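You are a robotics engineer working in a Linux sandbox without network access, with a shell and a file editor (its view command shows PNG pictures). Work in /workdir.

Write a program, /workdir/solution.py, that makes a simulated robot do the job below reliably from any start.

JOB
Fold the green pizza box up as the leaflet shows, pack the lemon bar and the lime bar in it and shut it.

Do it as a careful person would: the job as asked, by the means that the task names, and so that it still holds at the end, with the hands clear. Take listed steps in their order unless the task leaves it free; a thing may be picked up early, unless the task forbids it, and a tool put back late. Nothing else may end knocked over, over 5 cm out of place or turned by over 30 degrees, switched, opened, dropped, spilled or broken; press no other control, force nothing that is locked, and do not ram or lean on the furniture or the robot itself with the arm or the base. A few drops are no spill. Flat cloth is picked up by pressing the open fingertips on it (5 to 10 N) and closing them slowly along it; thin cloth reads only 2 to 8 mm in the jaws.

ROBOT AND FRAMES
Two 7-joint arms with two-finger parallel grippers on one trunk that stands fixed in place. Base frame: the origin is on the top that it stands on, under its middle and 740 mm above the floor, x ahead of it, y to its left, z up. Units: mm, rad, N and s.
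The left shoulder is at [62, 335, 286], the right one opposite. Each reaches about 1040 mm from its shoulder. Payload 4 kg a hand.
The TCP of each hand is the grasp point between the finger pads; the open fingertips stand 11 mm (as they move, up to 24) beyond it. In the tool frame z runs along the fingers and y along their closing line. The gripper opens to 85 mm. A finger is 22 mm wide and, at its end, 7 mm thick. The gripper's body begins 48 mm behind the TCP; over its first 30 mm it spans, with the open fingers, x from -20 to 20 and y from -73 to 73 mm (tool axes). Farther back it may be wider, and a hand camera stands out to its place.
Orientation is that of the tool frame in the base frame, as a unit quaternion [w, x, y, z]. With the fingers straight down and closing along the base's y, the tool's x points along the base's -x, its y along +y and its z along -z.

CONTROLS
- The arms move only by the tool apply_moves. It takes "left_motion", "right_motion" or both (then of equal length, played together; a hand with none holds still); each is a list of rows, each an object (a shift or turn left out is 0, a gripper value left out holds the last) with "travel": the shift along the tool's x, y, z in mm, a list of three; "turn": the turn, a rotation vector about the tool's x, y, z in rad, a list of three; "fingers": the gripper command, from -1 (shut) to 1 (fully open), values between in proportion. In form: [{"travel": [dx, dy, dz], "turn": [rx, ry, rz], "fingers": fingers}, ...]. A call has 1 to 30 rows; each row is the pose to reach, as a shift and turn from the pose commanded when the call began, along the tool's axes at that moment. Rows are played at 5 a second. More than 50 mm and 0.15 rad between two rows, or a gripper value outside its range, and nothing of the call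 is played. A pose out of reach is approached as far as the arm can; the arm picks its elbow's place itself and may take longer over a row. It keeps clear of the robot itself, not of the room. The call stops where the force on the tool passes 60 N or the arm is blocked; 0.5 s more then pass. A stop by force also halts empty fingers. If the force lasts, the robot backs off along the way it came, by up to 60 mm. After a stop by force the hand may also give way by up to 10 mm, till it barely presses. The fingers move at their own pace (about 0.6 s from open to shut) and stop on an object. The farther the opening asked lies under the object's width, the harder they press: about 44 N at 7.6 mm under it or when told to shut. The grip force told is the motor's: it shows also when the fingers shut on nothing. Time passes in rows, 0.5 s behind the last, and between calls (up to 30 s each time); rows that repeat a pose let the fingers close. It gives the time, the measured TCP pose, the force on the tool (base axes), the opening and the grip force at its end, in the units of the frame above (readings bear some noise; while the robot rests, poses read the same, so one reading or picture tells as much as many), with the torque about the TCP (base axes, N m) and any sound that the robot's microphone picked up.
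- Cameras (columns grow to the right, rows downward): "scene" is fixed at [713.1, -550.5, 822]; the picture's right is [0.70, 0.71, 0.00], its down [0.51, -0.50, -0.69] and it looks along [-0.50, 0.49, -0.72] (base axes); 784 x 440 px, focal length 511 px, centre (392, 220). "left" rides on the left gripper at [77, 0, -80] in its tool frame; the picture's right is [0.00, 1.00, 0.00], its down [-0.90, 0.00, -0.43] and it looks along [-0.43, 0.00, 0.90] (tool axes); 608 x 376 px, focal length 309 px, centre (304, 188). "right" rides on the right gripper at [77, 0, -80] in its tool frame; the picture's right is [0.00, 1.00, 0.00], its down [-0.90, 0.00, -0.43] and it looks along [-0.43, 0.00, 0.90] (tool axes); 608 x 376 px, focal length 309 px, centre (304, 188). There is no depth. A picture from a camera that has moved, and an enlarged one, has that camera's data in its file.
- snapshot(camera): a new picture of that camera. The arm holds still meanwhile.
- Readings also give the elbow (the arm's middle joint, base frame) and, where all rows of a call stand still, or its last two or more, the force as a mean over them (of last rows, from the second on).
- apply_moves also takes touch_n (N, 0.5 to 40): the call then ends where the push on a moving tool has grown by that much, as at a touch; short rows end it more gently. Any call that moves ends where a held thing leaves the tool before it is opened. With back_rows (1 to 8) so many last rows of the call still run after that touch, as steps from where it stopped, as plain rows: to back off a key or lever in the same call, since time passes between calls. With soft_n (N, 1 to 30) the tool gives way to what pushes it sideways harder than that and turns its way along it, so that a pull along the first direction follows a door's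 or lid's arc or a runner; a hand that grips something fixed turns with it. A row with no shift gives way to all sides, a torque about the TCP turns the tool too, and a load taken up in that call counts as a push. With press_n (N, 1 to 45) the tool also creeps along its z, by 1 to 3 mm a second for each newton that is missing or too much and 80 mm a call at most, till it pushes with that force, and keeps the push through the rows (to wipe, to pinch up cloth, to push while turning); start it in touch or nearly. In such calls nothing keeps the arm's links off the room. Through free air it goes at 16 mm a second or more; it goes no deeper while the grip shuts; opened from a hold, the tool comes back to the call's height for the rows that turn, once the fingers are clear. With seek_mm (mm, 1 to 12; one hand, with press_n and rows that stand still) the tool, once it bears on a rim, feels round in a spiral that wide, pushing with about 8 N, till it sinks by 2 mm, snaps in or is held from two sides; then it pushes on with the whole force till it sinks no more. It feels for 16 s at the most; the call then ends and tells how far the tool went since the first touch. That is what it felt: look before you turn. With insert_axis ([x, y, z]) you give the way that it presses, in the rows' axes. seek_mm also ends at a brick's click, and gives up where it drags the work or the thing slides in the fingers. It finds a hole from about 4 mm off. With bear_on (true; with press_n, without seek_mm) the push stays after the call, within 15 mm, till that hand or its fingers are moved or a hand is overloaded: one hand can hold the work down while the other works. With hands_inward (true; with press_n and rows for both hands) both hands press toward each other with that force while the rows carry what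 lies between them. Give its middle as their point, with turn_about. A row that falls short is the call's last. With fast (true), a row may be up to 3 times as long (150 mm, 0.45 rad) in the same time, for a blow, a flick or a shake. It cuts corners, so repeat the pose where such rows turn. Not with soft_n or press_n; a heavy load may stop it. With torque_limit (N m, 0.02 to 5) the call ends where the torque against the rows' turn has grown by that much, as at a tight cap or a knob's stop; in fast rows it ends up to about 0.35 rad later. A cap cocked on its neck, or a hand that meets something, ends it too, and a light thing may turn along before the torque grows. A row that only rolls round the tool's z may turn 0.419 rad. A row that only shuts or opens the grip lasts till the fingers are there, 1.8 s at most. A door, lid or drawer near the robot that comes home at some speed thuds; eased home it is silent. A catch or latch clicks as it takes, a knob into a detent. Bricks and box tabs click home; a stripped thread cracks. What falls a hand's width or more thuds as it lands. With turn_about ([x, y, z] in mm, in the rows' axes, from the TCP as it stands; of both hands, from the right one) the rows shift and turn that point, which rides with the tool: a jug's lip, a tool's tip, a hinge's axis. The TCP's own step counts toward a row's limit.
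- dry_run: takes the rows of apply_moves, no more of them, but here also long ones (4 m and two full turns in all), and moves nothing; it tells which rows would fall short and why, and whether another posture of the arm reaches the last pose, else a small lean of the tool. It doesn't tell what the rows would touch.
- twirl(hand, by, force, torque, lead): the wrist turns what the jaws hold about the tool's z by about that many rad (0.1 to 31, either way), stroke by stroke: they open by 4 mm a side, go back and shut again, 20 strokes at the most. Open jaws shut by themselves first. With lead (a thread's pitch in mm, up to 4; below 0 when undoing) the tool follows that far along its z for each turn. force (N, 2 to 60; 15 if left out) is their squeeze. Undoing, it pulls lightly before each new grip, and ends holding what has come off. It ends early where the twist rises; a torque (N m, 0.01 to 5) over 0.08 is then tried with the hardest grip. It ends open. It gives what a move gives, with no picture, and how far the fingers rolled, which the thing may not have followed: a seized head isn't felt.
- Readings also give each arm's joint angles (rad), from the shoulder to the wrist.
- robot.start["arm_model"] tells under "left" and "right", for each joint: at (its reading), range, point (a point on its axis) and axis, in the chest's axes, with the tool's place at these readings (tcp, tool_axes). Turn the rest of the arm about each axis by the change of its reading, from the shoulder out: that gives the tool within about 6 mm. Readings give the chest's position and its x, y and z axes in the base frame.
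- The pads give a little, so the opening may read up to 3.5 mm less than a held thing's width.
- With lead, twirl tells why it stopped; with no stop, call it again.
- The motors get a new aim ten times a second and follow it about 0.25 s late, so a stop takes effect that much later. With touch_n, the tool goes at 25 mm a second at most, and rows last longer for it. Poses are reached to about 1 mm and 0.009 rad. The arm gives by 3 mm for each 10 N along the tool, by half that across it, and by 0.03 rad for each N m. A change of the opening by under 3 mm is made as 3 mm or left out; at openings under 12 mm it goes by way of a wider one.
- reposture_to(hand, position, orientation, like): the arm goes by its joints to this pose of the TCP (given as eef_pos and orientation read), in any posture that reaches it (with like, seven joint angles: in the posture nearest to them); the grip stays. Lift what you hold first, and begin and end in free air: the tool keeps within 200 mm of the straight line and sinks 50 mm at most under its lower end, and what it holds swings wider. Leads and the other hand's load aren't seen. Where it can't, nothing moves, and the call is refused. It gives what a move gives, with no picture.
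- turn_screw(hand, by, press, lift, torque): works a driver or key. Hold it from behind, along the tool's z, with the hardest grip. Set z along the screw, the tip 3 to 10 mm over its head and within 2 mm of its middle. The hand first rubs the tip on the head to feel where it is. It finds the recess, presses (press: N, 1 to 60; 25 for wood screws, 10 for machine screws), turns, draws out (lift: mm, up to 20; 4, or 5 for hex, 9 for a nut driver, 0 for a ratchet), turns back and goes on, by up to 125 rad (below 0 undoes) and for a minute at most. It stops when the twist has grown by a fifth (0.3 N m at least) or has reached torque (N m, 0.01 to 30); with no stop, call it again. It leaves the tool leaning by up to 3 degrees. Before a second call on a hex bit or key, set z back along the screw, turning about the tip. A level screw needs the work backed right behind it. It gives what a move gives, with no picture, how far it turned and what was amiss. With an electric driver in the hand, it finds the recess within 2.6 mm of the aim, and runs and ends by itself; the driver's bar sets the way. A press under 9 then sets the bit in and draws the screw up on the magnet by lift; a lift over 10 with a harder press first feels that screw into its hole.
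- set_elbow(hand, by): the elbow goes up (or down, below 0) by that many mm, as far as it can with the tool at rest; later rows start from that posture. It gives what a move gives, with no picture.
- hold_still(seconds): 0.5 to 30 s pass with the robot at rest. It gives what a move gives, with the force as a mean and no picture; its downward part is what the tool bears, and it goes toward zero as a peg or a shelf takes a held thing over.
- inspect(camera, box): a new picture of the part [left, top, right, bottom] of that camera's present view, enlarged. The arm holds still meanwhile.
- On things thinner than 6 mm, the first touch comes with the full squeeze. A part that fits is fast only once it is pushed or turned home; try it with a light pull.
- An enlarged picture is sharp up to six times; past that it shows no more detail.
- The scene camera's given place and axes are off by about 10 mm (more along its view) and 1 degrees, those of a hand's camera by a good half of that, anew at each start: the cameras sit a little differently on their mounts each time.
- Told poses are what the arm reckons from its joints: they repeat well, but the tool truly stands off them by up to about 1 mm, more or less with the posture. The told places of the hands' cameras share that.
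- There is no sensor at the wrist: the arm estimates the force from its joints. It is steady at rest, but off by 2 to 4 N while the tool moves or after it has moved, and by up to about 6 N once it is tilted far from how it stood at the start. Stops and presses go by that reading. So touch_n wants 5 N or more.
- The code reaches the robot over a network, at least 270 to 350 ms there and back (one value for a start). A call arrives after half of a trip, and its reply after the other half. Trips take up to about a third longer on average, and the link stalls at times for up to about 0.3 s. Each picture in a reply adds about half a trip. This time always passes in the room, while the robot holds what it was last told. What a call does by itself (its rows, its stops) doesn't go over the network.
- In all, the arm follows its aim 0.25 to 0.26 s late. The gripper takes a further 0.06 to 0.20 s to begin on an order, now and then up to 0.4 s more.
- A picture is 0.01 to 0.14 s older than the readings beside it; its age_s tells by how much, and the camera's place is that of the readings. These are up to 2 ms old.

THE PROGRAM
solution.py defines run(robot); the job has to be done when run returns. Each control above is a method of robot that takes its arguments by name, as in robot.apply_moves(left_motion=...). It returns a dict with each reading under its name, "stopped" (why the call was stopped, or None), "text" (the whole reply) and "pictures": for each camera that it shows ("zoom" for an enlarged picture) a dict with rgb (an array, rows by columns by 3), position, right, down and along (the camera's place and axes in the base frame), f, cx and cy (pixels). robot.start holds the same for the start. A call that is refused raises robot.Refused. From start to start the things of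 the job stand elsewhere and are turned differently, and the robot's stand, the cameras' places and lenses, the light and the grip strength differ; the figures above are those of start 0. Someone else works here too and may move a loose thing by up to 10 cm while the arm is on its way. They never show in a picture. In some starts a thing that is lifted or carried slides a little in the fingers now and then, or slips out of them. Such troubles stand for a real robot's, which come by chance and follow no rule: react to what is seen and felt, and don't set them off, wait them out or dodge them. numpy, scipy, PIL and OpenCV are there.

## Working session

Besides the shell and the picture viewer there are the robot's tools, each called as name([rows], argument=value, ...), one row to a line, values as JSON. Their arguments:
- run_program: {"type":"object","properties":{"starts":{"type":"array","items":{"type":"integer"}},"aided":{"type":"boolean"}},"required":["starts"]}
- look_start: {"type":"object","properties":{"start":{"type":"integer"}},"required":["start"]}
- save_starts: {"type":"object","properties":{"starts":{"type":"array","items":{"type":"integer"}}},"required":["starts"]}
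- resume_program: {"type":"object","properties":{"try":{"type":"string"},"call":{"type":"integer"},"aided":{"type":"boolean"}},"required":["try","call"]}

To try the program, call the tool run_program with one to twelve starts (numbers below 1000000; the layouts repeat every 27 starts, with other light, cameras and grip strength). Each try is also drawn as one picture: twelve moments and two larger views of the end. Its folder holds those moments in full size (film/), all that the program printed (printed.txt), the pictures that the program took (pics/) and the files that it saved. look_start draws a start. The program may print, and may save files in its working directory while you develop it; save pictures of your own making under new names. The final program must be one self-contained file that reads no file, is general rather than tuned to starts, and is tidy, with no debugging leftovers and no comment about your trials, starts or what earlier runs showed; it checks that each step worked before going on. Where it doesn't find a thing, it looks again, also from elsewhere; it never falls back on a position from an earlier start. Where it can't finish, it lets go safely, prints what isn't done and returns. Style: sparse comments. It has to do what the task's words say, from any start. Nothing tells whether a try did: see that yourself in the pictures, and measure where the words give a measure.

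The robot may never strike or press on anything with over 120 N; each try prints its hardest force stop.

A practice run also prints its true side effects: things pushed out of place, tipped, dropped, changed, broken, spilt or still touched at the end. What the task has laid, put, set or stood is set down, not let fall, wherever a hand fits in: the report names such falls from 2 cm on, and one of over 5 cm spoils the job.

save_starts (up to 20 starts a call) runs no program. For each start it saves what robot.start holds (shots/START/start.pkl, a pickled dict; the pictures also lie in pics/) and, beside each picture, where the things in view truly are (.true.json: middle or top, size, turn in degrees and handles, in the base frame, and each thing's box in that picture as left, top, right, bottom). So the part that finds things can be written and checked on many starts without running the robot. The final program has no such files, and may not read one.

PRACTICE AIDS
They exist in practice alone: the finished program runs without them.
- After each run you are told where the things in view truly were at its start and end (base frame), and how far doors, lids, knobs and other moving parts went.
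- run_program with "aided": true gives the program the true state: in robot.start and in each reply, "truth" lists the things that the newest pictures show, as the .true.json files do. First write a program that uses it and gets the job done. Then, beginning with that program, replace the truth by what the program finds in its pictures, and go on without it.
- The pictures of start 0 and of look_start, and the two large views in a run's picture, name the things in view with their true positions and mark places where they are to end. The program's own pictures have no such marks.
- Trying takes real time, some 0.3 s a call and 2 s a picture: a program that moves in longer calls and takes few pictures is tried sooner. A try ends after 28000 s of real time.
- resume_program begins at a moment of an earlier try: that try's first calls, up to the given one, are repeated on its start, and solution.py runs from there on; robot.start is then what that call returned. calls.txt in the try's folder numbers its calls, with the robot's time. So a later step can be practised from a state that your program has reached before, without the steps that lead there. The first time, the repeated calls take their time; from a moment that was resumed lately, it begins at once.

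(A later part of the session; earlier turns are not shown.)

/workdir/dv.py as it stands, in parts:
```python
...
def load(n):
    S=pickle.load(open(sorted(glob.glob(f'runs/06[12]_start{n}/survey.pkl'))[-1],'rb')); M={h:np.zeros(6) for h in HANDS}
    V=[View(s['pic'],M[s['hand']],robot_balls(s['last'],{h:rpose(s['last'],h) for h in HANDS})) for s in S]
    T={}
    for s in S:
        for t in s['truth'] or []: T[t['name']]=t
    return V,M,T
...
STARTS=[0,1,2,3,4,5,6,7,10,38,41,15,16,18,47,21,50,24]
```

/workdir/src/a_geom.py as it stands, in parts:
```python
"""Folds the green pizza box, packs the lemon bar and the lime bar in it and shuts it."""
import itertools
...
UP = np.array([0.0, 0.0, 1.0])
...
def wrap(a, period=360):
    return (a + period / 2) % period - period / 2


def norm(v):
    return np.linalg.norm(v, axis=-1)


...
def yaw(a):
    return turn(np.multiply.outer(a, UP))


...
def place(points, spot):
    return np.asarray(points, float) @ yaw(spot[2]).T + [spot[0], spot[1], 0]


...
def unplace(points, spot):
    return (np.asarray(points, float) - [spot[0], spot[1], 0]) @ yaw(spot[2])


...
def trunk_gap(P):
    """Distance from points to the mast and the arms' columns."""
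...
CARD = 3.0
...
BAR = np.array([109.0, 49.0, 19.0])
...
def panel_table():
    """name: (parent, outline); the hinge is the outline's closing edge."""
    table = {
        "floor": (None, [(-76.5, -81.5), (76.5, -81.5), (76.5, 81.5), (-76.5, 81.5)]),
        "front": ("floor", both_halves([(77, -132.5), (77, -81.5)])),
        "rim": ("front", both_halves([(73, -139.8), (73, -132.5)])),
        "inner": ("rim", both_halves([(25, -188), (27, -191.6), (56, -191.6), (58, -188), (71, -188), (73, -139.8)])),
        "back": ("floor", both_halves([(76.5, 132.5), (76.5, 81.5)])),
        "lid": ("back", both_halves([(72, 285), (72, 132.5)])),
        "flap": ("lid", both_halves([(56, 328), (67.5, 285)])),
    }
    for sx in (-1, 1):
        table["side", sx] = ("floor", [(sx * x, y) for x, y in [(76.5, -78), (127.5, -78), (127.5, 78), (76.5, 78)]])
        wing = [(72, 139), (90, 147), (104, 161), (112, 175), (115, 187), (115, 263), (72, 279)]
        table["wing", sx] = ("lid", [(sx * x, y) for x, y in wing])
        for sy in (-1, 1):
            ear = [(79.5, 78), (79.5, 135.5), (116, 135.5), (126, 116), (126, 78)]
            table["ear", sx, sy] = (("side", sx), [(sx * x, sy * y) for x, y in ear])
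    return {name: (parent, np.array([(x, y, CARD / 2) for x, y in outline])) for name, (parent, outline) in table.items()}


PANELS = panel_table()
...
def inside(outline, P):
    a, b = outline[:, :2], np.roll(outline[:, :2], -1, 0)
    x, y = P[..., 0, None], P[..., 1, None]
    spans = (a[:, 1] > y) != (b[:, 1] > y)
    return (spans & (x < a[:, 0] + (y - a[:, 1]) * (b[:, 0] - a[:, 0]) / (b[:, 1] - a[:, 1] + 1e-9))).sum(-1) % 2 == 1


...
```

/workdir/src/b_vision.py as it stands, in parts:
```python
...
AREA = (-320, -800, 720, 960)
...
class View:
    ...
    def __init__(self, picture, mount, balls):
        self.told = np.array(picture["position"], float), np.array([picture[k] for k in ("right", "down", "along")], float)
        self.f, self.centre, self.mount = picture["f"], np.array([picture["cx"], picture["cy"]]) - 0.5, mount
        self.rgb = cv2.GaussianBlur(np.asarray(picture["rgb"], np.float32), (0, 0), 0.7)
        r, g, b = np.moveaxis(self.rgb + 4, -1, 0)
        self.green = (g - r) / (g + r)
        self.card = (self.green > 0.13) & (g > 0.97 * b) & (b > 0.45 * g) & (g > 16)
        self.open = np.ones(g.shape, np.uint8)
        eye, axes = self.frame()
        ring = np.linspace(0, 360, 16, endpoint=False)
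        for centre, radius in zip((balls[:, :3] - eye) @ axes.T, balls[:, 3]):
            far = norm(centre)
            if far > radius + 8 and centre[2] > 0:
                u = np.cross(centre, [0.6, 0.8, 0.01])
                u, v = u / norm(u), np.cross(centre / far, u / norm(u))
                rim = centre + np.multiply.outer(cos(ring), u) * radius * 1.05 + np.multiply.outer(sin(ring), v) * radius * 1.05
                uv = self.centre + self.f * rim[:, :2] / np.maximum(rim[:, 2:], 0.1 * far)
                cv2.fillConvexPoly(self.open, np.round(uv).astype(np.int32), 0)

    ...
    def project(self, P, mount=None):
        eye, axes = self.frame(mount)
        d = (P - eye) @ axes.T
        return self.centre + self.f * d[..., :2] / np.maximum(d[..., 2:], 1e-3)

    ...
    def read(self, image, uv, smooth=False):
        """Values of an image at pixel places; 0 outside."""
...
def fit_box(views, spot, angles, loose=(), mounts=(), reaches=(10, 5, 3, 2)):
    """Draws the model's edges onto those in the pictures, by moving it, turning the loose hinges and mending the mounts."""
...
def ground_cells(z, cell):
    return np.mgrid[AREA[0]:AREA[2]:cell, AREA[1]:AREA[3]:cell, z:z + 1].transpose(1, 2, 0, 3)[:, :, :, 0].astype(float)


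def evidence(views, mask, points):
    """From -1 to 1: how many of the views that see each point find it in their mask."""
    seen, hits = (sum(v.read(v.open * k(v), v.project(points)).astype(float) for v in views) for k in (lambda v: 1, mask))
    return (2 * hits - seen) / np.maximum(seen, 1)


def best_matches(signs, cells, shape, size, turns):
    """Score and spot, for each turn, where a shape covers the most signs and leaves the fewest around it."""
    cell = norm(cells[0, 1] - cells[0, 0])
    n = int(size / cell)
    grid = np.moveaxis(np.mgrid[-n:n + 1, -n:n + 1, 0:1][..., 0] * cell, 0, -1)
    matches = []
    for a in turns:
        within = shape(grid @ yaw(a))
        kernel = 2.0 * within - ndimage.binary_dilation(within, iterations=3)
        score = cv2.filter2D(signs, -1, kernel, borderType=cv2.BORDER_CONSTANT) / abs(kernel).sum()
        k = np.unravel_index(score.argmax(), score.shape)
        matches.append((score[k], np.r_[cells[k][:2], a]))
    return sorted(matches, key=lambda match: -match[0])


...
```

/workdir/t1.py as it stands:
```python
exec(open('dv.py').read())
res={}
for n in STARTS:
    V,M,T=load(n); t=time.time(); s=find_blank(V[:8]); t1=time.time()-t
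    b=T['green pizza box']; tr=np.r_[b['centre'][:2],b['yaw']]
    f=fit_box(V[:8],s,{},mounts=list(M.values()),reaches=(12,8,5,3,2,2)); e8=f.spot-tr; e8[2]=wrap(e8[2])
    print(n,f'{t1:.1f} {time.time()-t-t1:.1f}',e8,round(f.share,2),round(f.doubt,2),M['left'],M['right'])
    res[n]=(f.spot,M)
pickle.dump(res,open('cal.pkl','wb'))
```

View /workdir/v/m.png

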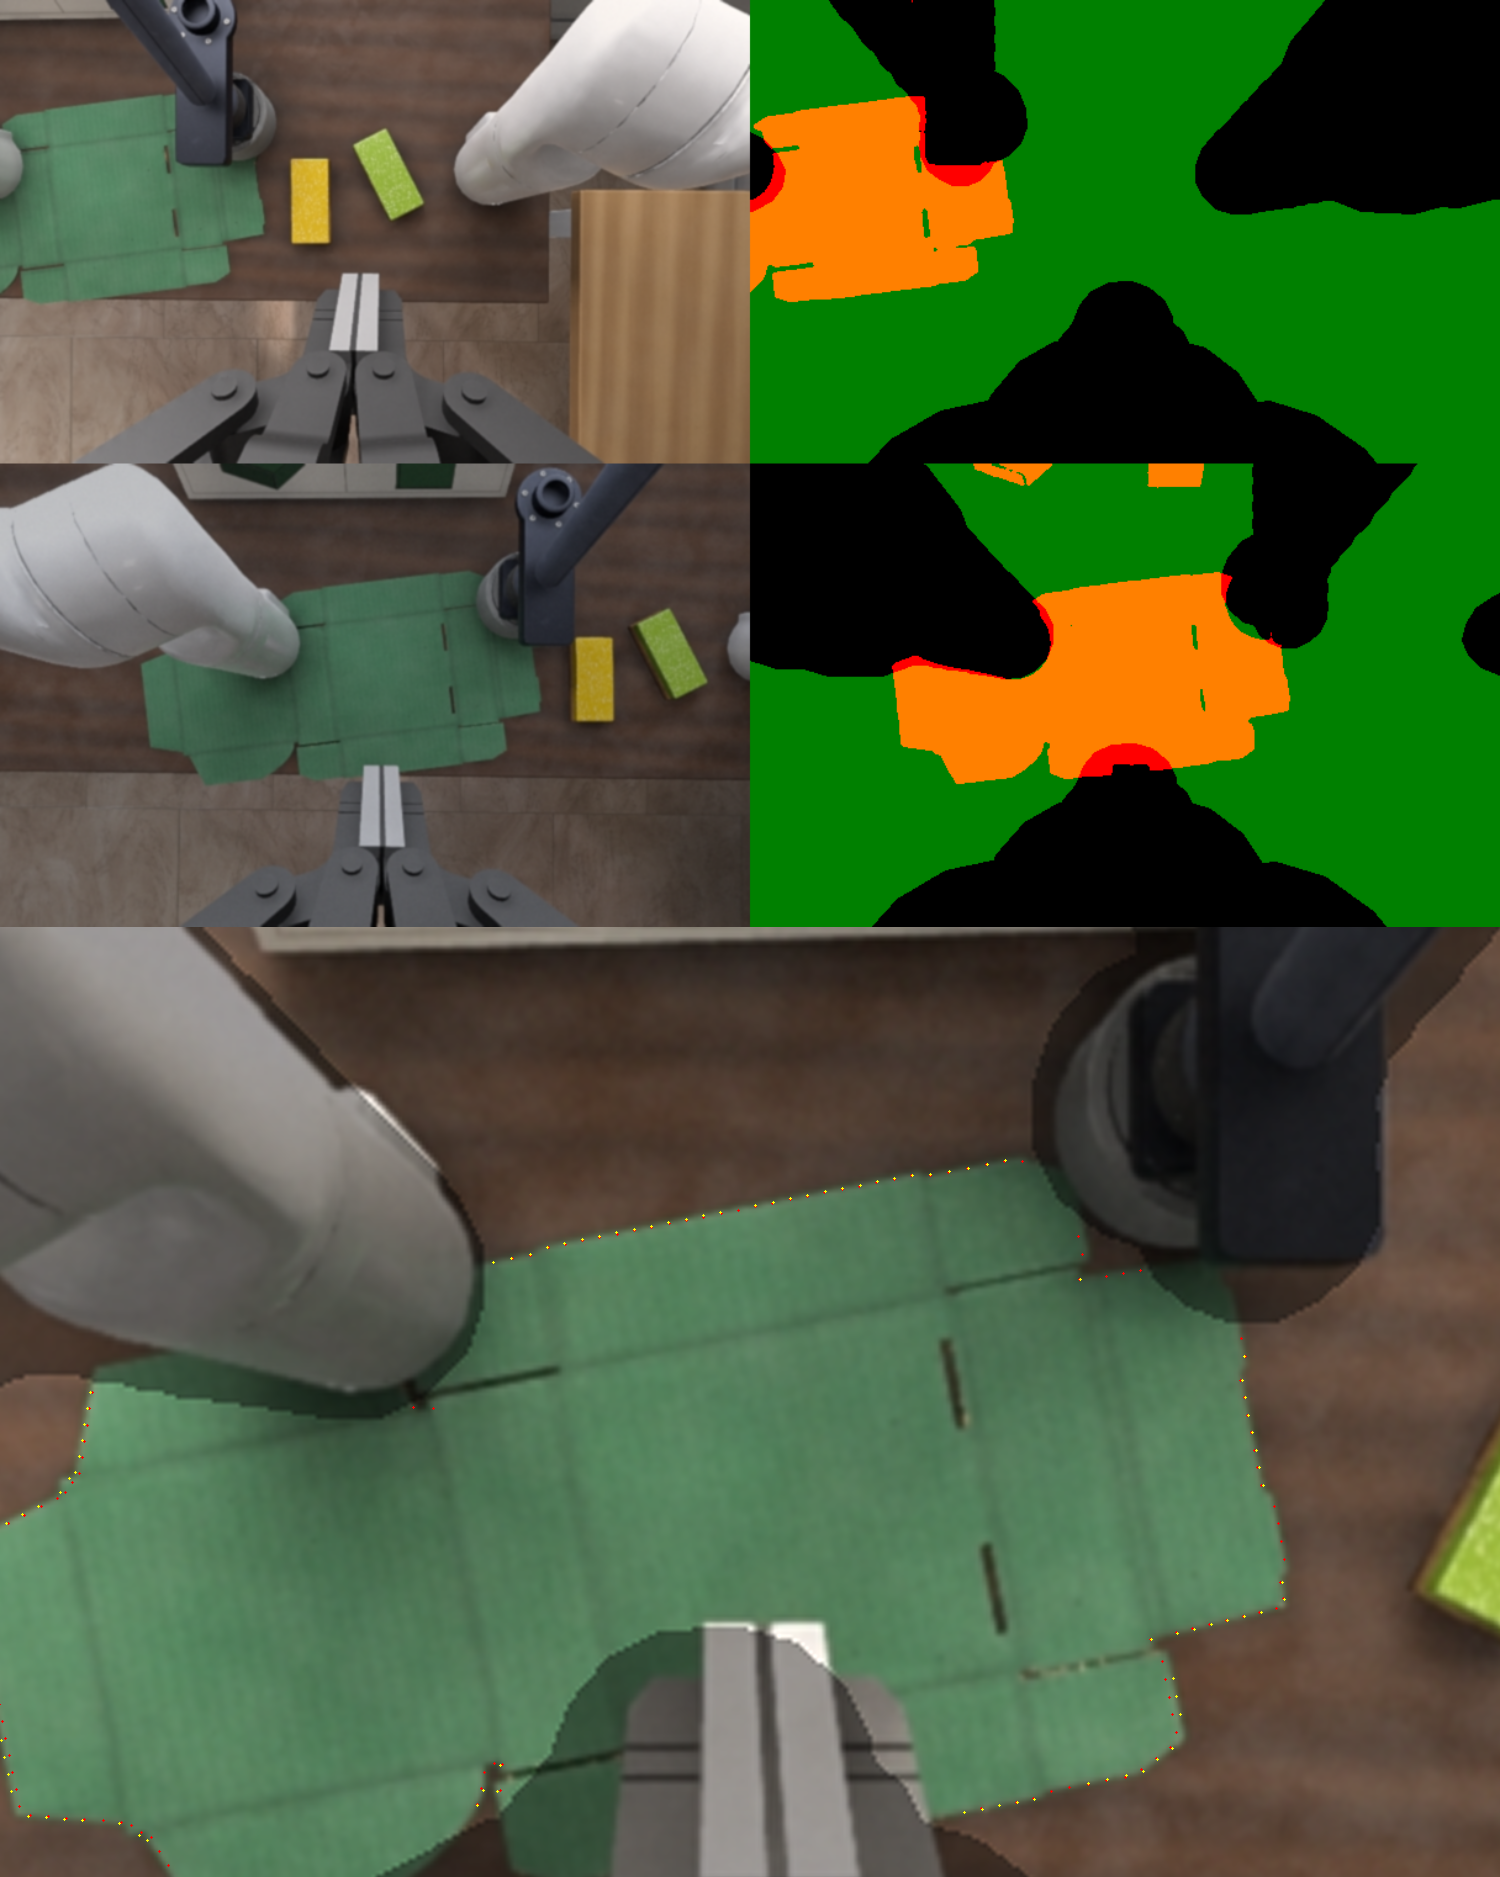

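```bash
cd /workdir; cat > t2.py <<'E'
exec(open('dv.py').read())
C=pickle.load(open('cal.pkl','rb'))
acc=[];W=[]
g=np.mgrid[-140:140:.5,-205:340:.5,3:4].transpose(1,2,0,3)[:,:,:,0]
S=np.zeros(g.shape[:2]); N=np.zeros(g.shape[:2])
for n in STARTS:
    V,M,T=load(n); s,MM=C[n]
    cells = ground_cells(CARD, 8)
    shape = lambda P: np.any([inside(outline, P) for _, outline in PANELS.values()], 0)
    m = best_matches(evidence(V[:8], lambda v: v.card, cells), cells, shape, 360, range(-180, 180, 5))
    r = next(x for x in m if abs(wrap(x[1][2] - m[0][1][2])) > 90)
    print(n,round(m[0][0],2),round(r[0],2),end=' | ')
    if n==7: continue
    for h in M: M[h][:]=MM[h]
    for v in V[:8]:
        uv=v.project(place(g,s)); o=v.read(v.open,uv); L=v.read(v.rgb[...,1]-v.rgb[...,0],uv,True)
        c=v.read(v.card,uv)&(o>0)
        if c.sum()<2000: continue
        hi=np.median(L[c]); lo=np.median(L[(o>0)&~c]); S+=o*np.clip((L-lo)/(hi-lo),-.2,1.2); N+=o
im=np.clip(S/np.maximum(N,1),0,1); im=(im+im[::-1])/2
np.save('avg.npy',im)
from skimage import measure
E
sed -i '$d' t2.py; cat >> t2.py <<'E'
k=3; big=cv2.resize((im[280:]*255).astype('u1'),None,fx=k/2*1.2,fy=k/2*1.2,interpolation=cv2.INTER_CUBIC); big=np.dstack([big]*3)
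cs,_=cv2.findContours((im>.5).astype('u1'),cv2.RETR_EXTERNAL,cv2.CHAIN_APPROX_NONE); c=max(cs,key=len)
P=cv2.approxPolyDP(c,1.5,True)[:,0]; P=np.c_[P[:,1]*.5-140+.25,P[:,0]*.5-205]; print(P[P[:,0]>0].tolist())
for name,(_,o) in PANELS.items():
    cv2.polylines(big,[np.round(np.c_[(o[:,1]+205)*k*1.2,o[:,0]*k*1.2]).astype(np.int32)],True,(0,0,255))
cv2.imwrite('v/m.png',big)
E
python t2.py
```

```text
0 0.79 0.72 | 1 0.73 0.67 | 2 0.8 0.73 | 3 0.85 0.77 | 4 0.84 0.74 | 5 0.68 0.61 | 6 0.81 0.72 | 7 0.73 0.67 | 10 0.87 0.77 | 38 0.77 0.68 | 41 0.85 0.77 | 15 0.77 0.69 | 16 0.67 0.61 | 18 0.82 0.74 | 47 0.76 0.68 | 21 0.84 0.75 | 50 0.83 0.71 | 24 0.89 0.79 | [[22.75, -188.0], [29.75, -191.0], [54.75, -191.0], [61.25, -188.0], [68.25, -187.5], [70.75, -184.5], [73.75, -135.5], [77.75, -133.0], [82.25, -137.5], [113.75, -137.5], [116.75, -135.0], [124.75, -118.5], [125.25, -81.0], [127.25, -72.0], [127.25, 74.5], [125.25, 81.0], [125.25, 115.5], [118.25, 131.5], [114.25, 136.0], [82.75, 136.5], [80.75, 135.5], [78.25, 130.5], [73.25, 135.0], [73.25, 137.5], [75.25, 139.5], [80.25, 140.5], [87.25, 145.0], [97.75, 156.0], [105.75, 168.0], [113.75, 184.0], [114.75, 187.5], [114.75, 259.5], [111.25, 263.5], [77.75, 276.5], [73.75, 279.0], [71.75, 284.5], [68.75, 286.0], [65.75, 290.0], [58.25, 319.0], [55.75, 326.0], [53.25, 328.0]]
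```

View /workdir/v/m.png

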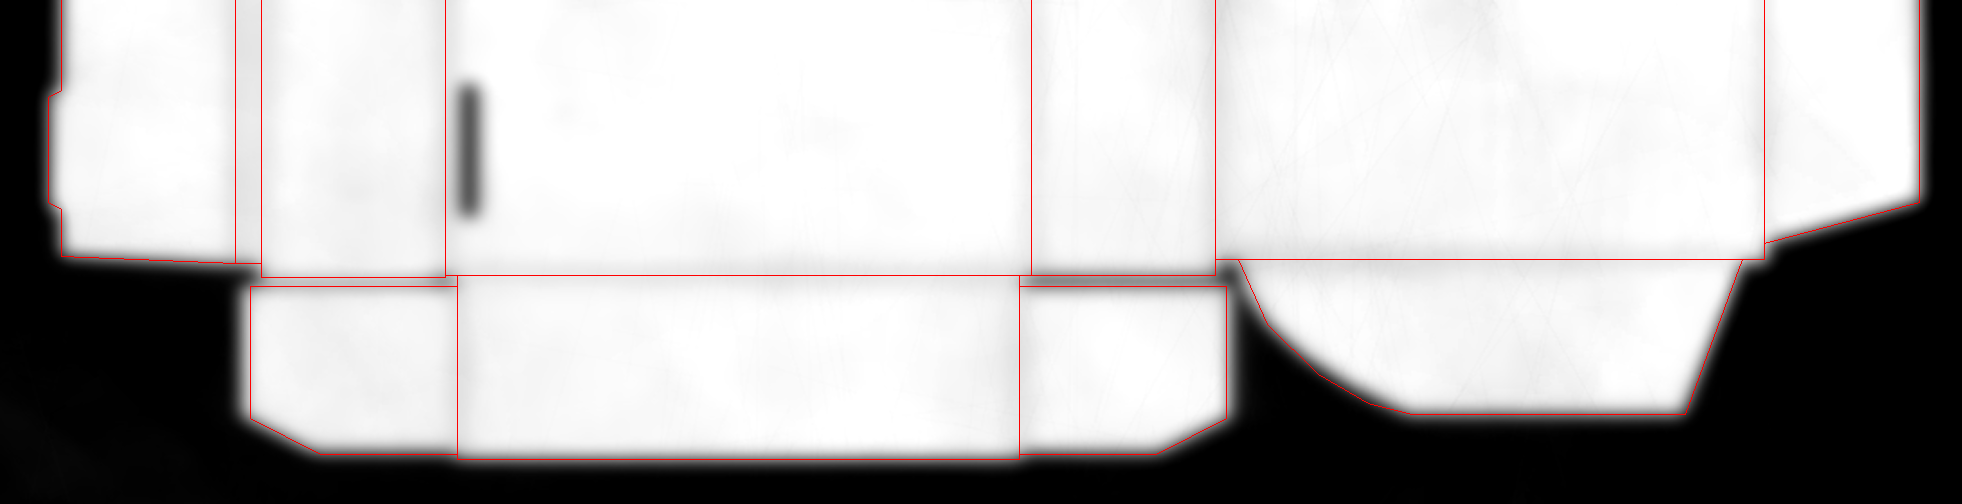

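```bash
cd /workdir; python - <<'E'
s=open('src/a_geom.py').read()
s=s.replace("ear = [(79.5, 78), (79.5, 135.5), (116, 135.5), (126, 116), (126, 78)]","ear = [(79.5, 78), (79.5, 137), (115.5, 137), (125.5, 117), (125.5, 78)]")
s=s.replace("[(25, -188), (27, -191.6), (56, -191.6), (58, -188), (71, -188), (73, -139.8)]","[(25, -188), (27, -191.2), (57, -191.2), (59, -188), (71, -188), (73, -139.8)]")
open('src/a_geom.py','w').write(s)
s=open('src/b_vision.py').read()
i=s.index('def best_matches')
s=s[:i]+'''def best_match(signs, cells, shape, size, turns):
    """Score and spot where a shape covers the most signs and leaves the fewest around it."""
    cell = norm(cells[0, 1] - cells[0, 0])
    n = int(size / cell)
    grid = np.moveaxis(np.mgrid[-n:n + 1, -n:n + 1, 0:1][..., 0] * cell, 0, -1)
    matches = []
    for a in turns:
        within = shape(grid @ yaw(a))
        kernel = 2.0 * within - ndimage.binary_dilation(within, iterations=3)
        score = cv2.filter2D(signs, -1, kernel, borderType=cv2.BORDER_CONSTANT) / abs(kernel).sum()
        k = np.unravel_index(score.argmax(), score.shape)
        matches.append((score[k], np.r_[cells[k][:2], a]))
    return max(matches, key=lambda match: match[0])


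def find_blank(views):
    cells = ground_cells(CARD, 8)
    shape = lambda P: np.any([inside(outline, P) for _, outline in PANELS.values()], 0)
    score, spot = best_match(evidence(views, lambda v: v.card, cells), cells, shape, 360, range(-180, 180, 4))
    return fit_box(views, spot, {}, reaches=(12, 8, 8)).spot if score > 0.5 else None
'''
open('src/b_vision.py','w').write(s)
E
python t1.py | cut -c1-50
python - <<'E'
exec(open('dv.py').read())
C=pickle.load(open('cal.pkl','rb')); ims=[]
for n in STARTS:
    V,M,T=load(n); s,MM=C[n]
    for h in M: M[h][:]=MM[h]
    o=f'{n:2d}'
    for name in ('lemon bar','lime bar'):
        t=T[name]; P=place(np.mgrid[-18:19:3,-48:49:3,19:20].reshape(3,-1).T,(*t['centre'][:2],t['yaw'])); q=[]
        for v in V[:8]:
            uv=v.project(P); k=v.read(v.open,uv)>0
            if k.mean()>.9: c=np.median(v.read(v.rgb,uv)[k],0)+4; q.append((c[1]/c[0],c[2]/c[1],c[1]))
        q=np.array(q); o+=f' {name[:4]} n{len(q)} {q.min(0)} {q.max(0)}' if len(q) else ' none'
    print(o)
    if n in (0,1,5,7,16,18,21,24,38):
        cells=ground_cells(0,4); A=[]
        for v in V[:8]:
            uv=v.project(cells); g=v.read(cv2.blur(v.green,(5,5)),uv); g[v.read(v.open,uv)==0]=np.nan; A.append(g)
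        import warnings; warnings.simplefilter('ignore')
        g=np.nanmin(A,0); im=cv2.applyColorMap(np.nan_to_num(np.clip((-g+.05)/.3*255,0,255)).astype('u1'),cv2.COLORMAP_TURBO)[::-1,::-1].copy(); cv2.putText(im,str(n),(5,20),0,.7,(255,255,255),2); ims.append(im)
cv2.imwrite('v/m.png',np.vstack([np.hstack(ims[i:i+3]) for i in (0,3,6)]))
E
```

```text
0 1.5 0.9 [ 2.11 -0.05 -0.27] 0.62 0.6 [ 1.23  0.8
1 1.5 0.9 [ 0.2  -0.62 -0.09] 0.56 0.81 [ 5.78 -0.
2 1.3 0.9 [-0.25 -0.97  0.28] 0.59 0.67 [ 1.69 -1.
3 1.5 0.9 [ 0.5  -0.14  0.16] 0.64 0.49 [-2.67  1.
4 1.5 0.9 [ 0.62  0.76 -0.25] 0.63 0.63 [-5.35  0.
5 1.6 0.9 [ 1.15  0.74 -0.33] 0.6 1.08 [-5.14 -1.6
6 1.6 1.0 [-0.02 -1.61 -0.44] 0.55 0.6 [ -0.44   0
7 1.5 0.9 [-0.3  -0.43 -0.45] 0.58 0.86 [ 1.36  1.
10 1.7 1.0 [0.6  1.63 0.1 ] 0.54 0.57 [ 2.4   1.01
38 1.6 0.9 [0.78 0.52 0.22] 0.66 0.59 [-0.98  1.29
41 1.5 1.0 [ 0.19  0.61 -0.29] 0.62 0.58 [-0.62  1
15 1.5 0.8 [-0.11 -1.72 -0.37] 0.66 0.53 [ 2.58 -7
16 1.4 0.9 [ 0.26 -0.39 -0.03] 0.58 0.99 [-1.34  4
18 1.6 1.0 [ 0.17  1.17 -0.54] 0.57 0.71 [ 2.46 -1
47 1.5 0.9 [ 0.13  0.58 -0.03] 0.7 0.77 [ 0.2  -3.
21 1.6 1.0 [-0.44  0.31 -0.28] 0.56 0.52 [ 1.08  2
50 1.6 1.0 [ 1.07 -2.2  -0.36] 0.54 0.72 [ 2.03 -1
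24 1.5 1.0 [ 0.53 -1.    0.54] 0.62 0.49 [-2.12 -0
 0 lemo n3 [  0.82   0.29 134.29] [  0.83   0.33 181.46] lime n3 [  1.07   0.43 180.01] [  1.16   0.68 217.03]
 1 lemo n3 [  0.84   0.27 176.54] [  0.86   0.34 204.1 ] lime n3 [  1.18   0.42 179.92] [  1.22   0.55 204.61]
 2 lemo n3 [  0.81   0.26 155.96] [  0.81   0.32 206.72] lime n2 [  1.16   0.39 141.89] [  1.16   0.41 141.94]
 3 lemo n3 [  0.87   0.34 205.04] [  0.91   0.41 223.27] lime n4 [  1.11   0.51 221.32] [  1.27   0.83 233.67]
 4 lemo n2 [  0.84   0.27 186.48] [  0.84   0.3  197.01] lime n4 [  1.16   0.38 186.27] [  1.18   0.43 215.42]
 5 lemo n3 [  0.85   0.28 152.89] [  0.86   0.36 185.01] lime n3 [  1.24   0.44 104.66] [  1.26   0.46 124.39]
 6 lemo n4 [  0.8    0.28 164.12] [  0.82   0.34 194.57] lime n3 [  1.09   0.41 164.01] [  1.15   0.64 213.04]
 7 lemo n4 [  0.83   0.27 148.91] [  0.92   0.64 233.98] lime n3 [  1.06   0.43 150.12] [  1.21   0.73 238.99]
10 lemo n5 [  0.84   0.28 189.26] [  0.85   0.34 218.2 ] lime n3 [  1.16   0.41 184.94] [  1.18   0.53 193.39]
38 lemo n5 [  0.84   0.25 166.63] [  0.85   0.38 189.54] lime n4 [  1.18   0.42 164.73] [  1.2    0.5  188.92]
41 lemo n2 [  0.9    0.3  175.99] [  0.9    0.32 189.  ] lime n4 [  1.22   0.41 178.94] [  1.27   0.44 204.7 ]
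15 lemo n3 [  0.86   0.29 184.7 ] [  0.88   0.33 219.85] lime n4 [  1.14   0.41 215.72] [  1.2    0.45 230.85]
16 lemo n3 [  0.84   0.29 184.75] [  0.85   0.29 204.32] lime n3 [  1.18   0.41 206.14] [  1.2    0.43 218.87]
18 lemo n3 [  0.81   0.29 165.52] [  0.88   0.31 198.45] lime n3 [  1.15   0.42 172.02] [  1.24   0.43 210.95]
47 lemo n4 [  0.84   0.29 179.  ] [  0.88   0.34 196.4 ] lime n3 [  1.18   0.42 173.55] [  1.25   0.46 192.76]
21 lemo n3 [  0.84   0.28 198.36] [  0.87   0.37 221.41] lime n1 [  1.15   0.45 213.52] [  1.15   0.45 213.52]
50 lemo n3 [  0.83   0.3  181.16] [  0.86   0.42 206.46] lime n4 [  1.16   0.41 174.13] [  1.18   0.46 220.99]
24 lemo n4 [  0.82   0.25 173.87] [  0.82   0.27 180.29] lime n4 [  1.17   0.41 160.49] [  1.18   0.45 169.01]
```

View /workdir/v/m.png

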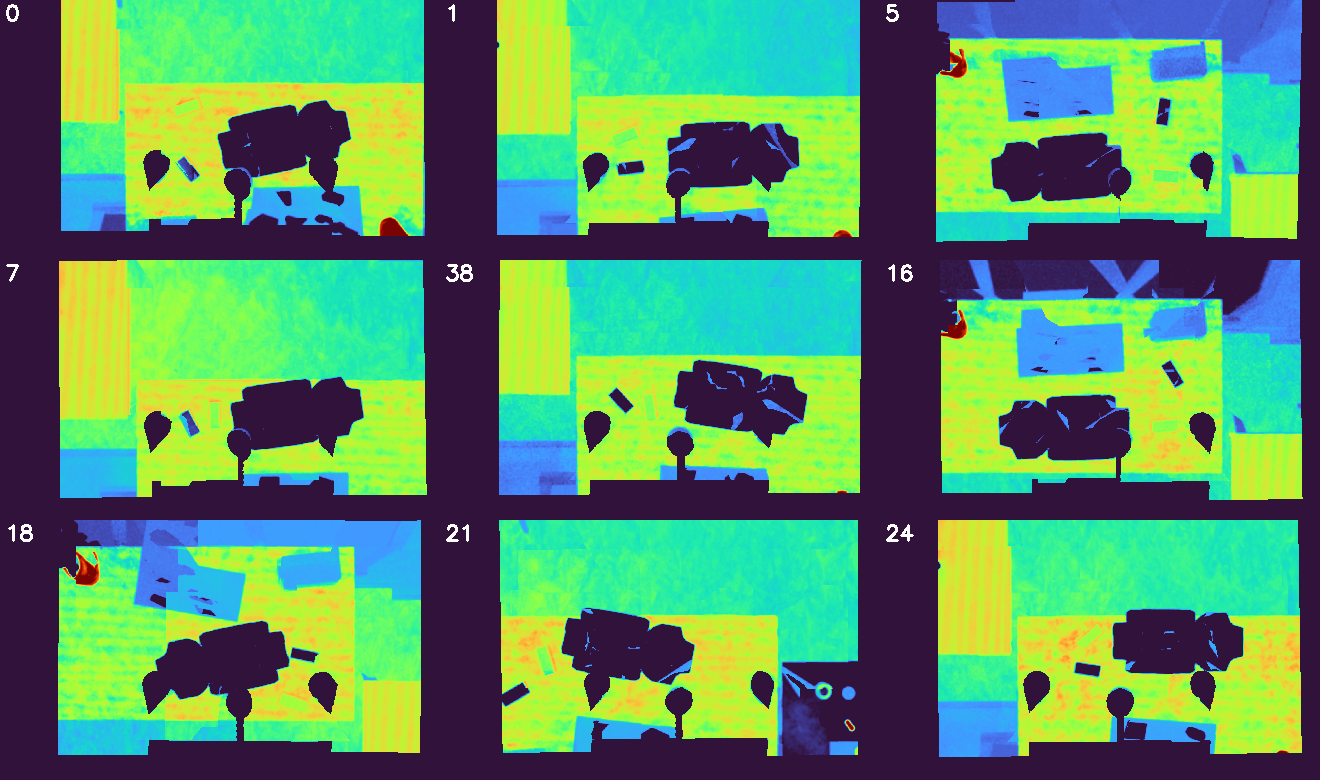

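```bash
cd /workdir; python - <<'E'
s=open('src/b_vision.py').read()
s=s.replace("""        self.open = np.ones(g.shape, np.uint8)
""","""        self.bar = {"lemon": (g > 0.76 * r) & (g < 0.97 * r) & (b < 0.5 * g) & (g > 45),
                    "lime": (g > 1.03 * r) & (g < 1.4 * r) & (b < 0.62 * g) & (g > 45)}
        self.open = np.ones(g.shape, np.uint8)
""")
s+='''

def bar_points(step=12.0):
    nx, ny = (int(np.ceil(size / step)) + 1 for size in BAR[:2])
    return np.mgrid[-0.5:0.5:nx * 1j, -0.5:0.5:ny * 1j, 1:2].reshape(3, -1).T * BAR


def find_bar(views, name, near=None, span=170, floor=0.0):
    """Spot of a bar that lies flat, its long side along x, or None."""
    shape = lambda P: (abs(P[..., :2]) < BAR[:2] / 2).all(-1)
    cells = ground_cells(BAR[2] + floor, 4)
    if near is not None:
        cells = cells[abs(cells[:, 0, 0] - near[0]) < span][:, abs(cells[0, :, 1] - near[1]) < span]
    votes = [v.read(v.open * (v.bar[name] - 0.3), v.project(cells)) for v in views]
    score, spot = best_match(np.sign(np.sum(votes, 0)), cells, shape, 76, range(-90, 90, 6))
    if score < 0.6:
        return None
    patch = np.mgrid[-70:70.1, -40:40.1, 0:1][..., 0].transpose(1, 2, 0) + [0, 0, BAR[2] + floor - 1]
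    ramp = np.clip((BAR[:2] / 2 - abs(patch[..., :2])).min(-1) / 3, -1, 1)
    images = [cv2.blur(np.float32(v.open * (2.0 * v.bar[name] - 1)), (3, 3)) for v in views]
    miss = lambda s: -sum((v.read(im, v.project(place(patch[::2, ::2], s)), True) * ramp[::2, ::2]).sum() for v, im in zip(views, images))
    return optimize.minimize(miss, spot, method="Nelder-Mead", options={"initial_simplex": spot + 3 * np.eye(4, 3), "xatol": 0.2, "fatol": 1}).x


class Room:
    """The table top and the free space over it, from what the pictures show to be bare."""
    CELL, TOP = 8, 320

    def __init__(self, views, box, bars):
        cells = ground_cells(0, self.CELL)
        blank = np.any([inside(outline, unplace(cells, box)) for _, outline in PANELS.values()], 0)
        ring = ndimage.binary_dilation(blank, iterations=7) & ~ndimage.binary_dilation(blank, iterations=2)
        levels = np.arange(0, self.TOP, self.CELL)
        voxels = (cells[:, :, None] + np.multiply.outer(levels, UP)).astype(np.float32)
        free, wood = np.zeros(voxels.shape[:3], bool), []
        for v in views:
            same = [(w, w.project(cells[ring])) for w in views if w.mount is v.mount]
            usual = np.median(np.vstack([w.read(w.rgb, uv)[w.read(w.open, uv) > 0] for w, uv in same]), 0) + 4
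            red = cv2.blur(v.green, (5, 5)) * (usual[1] + usual[0]) / (usual[1] - usual[0])
            things = np.zeros_like(v.open)
            for P in [place(o, box) for _, o in PANELS.values()] + [place(np.r_[bar_points(), bar_points() * [1, 1, 0]], s) for s in bars]:
                cv2.fillConvexPoly(things, cv2.convexHull(np.round(v.project(P).clip(-4000, 4000)).astype(np.int32)), 1)
            things = cv2.dilate(things, np.ones((13, 13), np.uint8)) > 0
            bare = (red > 0.33) & (red < 1.9) | things & ndimage.binary_dilation(v.card | v.bar["lemon"] | v.bar["lime"], iterations=9)
            bare = ndimage.binary_opening(bare & (v.open > 0), iterations=3)
            free |= v.read(bare, v.project(voxels))
            likeness = np.where(things, 1, red - 0.5 * np.log((v.rgb[..., 1] + 4) / usual[1]))
            wood.append(np.where(v.read(bare, v.project(cells)), v.read(likeness, v.project(cells)), np.nan))
        trunk = trunk_gap(voxels)
        free[:, :, 0] |= blank | (trunk.min(2) < 45)
        self.height = ndimage.grey_opening(np.where(free.any(2), levels[free.argmax(2)], self.TOP), 3)
        self.field = ndimage.distance_transform_edt(levels >= self.height[..., None]).astype(np.float32) * self.CELL - self.CELL / 2
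        self.table = self.table_edges(np.ma.masked_invalid(wood).mean(0), cells, np.array([box, *bars])[:, :2])

    @staticmethod
    def table_edges(wood, cells, known):
        """Lowest and highest x and y of the table: where the wood first ends beyond the things that lie on it."""
        edges = np.zeros((2, 2))
        for axis, (lo, hi) in enumerate([(-420, 420), (-60, 240)]):
            places, across = np.moveaxis(cells, axis, 0)[:, 0, axis], np.moveaxis(cells, axis, 0)[0, :, 1 - axis]
            profile = np.ma.median(np.moveaxis(wood, axis, 0)[:, (across > lo) & (across < hi)], 1).filled(0)
            for end, sign in enumerate((-1, 1)):
                out, level = sign * places[::sign], profile[::sign]
                drop = np.convolve(level, [-0.5, -0.5, 0, 0.5, 0.5], "same")
                peaks = (drop > 0.2) & (drop == ndimage.maximum_filter1d(drop, 5)) & (out > (sign * known[:, axis]).max() + 20)
                edges[end, axis] = sign * (out[peaks][0] if peaks.any() else out[-1])
        return edges

    def gap(self, P):
        """Distance from points to the nearest thing that stands on the table."""
        index = np.rint((P - np.float32([AREA[0], AREA[1], 0])) / self.CELL).astype(np.int32)
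        within = np.clip(index, 0, np.array(self.field.shape, np.int32) - 1)
        return np.hypot(self.field[within[..., 0], within[..., 1], within[..., 2]], np.maximum(P[..., 2] - self.TOP, 0))

    def support(self, P):
        """How far points lie inside the table's edges."""
        return np.minimum(P[..., :2] - self.table[0], self.table[1] - P[..., :2]).min(-1)
'''
open('src/b_vision.py','w').write(s)
E
cat > t3.py <<'E'
exec(open('dv.py').read())
C=pickle.load(open('cal.pkl','rb')); ims=[]; W={}
for n in STARTS:
    V,M,T=load(n); s,MM=C[n]; V=V[:8]
    for h in M: M[h][:]=MM[h]
    t=time.time(); B={k:find_bar(V,k) for k in ('lemon','lime')}; t1=time.time()-t
    o=f'{n:2d}'
    for k,b in B.items():
        tr=T[k+' bar']; o+=' none' if b is None else f" {b[:2]-tr['centre'][:2]} {wrap(b[2]-90-tr['yaw'],180):.1f}"
    R=Room(V,s,[b for b in B.values() if b is not None]); print(o,f'{t1:.1f} {time.time()-t-t1:.1f}',R.table.T.ravel())
    W[n]=(s,B,R.height,R.table)
    im=cv2.applyColorMap((R.height/320*255).astype('u1'),cv2.COLORMAP_TURBO); im=cv2.resize(im,None,fx=2,fy=2,interpolation=0)
    px=lambda P:np.round((P[:,1::-1]-[AREA[1],AREA[0]])/4).astype(np.int32)
    for _,ol in PANELS.values(): cv2.polylines(im,[px(place(ol,s))],True,(0,255,0))
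    for b in B.values():
        if b is not None: cv2.polylines(im,[cv2.convexHull(px(place(bar_points(),b)))],True,(0,255,255))
    a,b=px(R.table); cv2.rectangle(im,a.tolist(),b.tolist(),(255,255,255))
    im=im[::-1,::-1].copy(); cv2.putText(im,str(n),(5,20),0,.7,(255,255,255),2); ims.append(im)
pickle.dump(W,open('rooms.pkl','wb'))
ims+=[ims[0]*0]*(-len(ims)%4)
cv2.imwrite('v/m.png',np.vstack([np.hstack(ims[i:i+4]) for i in range(0,len(ims),4)]))
E
python t3.py
```

```text
 0 [ 1.68 -2.96] -0.2 [ 4.94 -4.13] 0.5 0.9 1.0 [ -24.  384. -736.  456.]
 1 [ 2.93 -3.3 ] 0.8 [ 2.46 -3.93] -0.3 0.8 0.9 [-176.  336. -728.  408.]
 2 [0.55 1.16] -0.8 [-0.01  1.19] 0.6 0.8 0.9 [ -80.  448. -456.  728.]
 3 [ 1.65 -3.5 ] 0.8 none 0.7 1.0 [-232.  336. -728.  408.]
 4 [ 2.83 -1.55] 0.4 [ 2.69 -1.11] -0.2 0.8 0.9 [-232.  336. -712.  408.]
 5 [-1.52  4.25] -2.2 [-1.91  3.69] -0.5 0.9 1.2 [-128.  560. -248.  728.]
 6 [ 1.03 -2.59] -0.5 [ 3.57 -3.59] -0.1 0.9 1.0 [-176.  336. -728.  408.]
 7 [ 2.63 -2.46] -0.9 [ 1.08 -3.79] 0.5 0.8 1.0 [-232.  240. -744.  408.]
10 [ 4.2  -0.61] -0.3 [ 4.46 -1.33] 0.3 0.8 1.0 [-224.  336. -720.  408.]
38 [ 2.53 -1.85] -0.1 [ 0.62 -1.27] 0.2 0.8 0.9 [-160.  336. -728.  408.]
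41 [ 3.69 -1.16] -0.8 [ 1.96 -1.73] 0.3 0.9 1.0 [-168.  336. -728.  408.]
15 [-0.81 -0.08] -1.5 [-1.92  0.45] 0.5 0.8 1.0 [ -80.  616. -464.  736.]
16 [1.5  2.88] 0.2 [-1.32  1.76] -0.2 0.9 1.0 [-136.  400. -416.  712.]
18 [0.62 3.56] -0.6 [-0.86  3.54] 0.3 0.8 1.0 [ -80.  448. -464.  728.]
47 [ 0.87 -2.44] 0.2 [ 0.99 -1.73] -0.5 0.8 1.0 [-160.  336. -712.  408.]
21 [ 1.49 -0.73] 0.7 [ 2.15 -3.6 ] 0.7 0.8 1.0 [-232.  336. -392.  712.]
50 [ 3.5  -1.77] -0.4 [1.48 0.41] 0.2 0.8 1.0 [ -80.  448. -464.  728.]
24 [ 0.08 -3.23] 0.6 [ 1.64 -3.63] 0.7 0.8 1.0 [-168.  336. -728.  408.]
```

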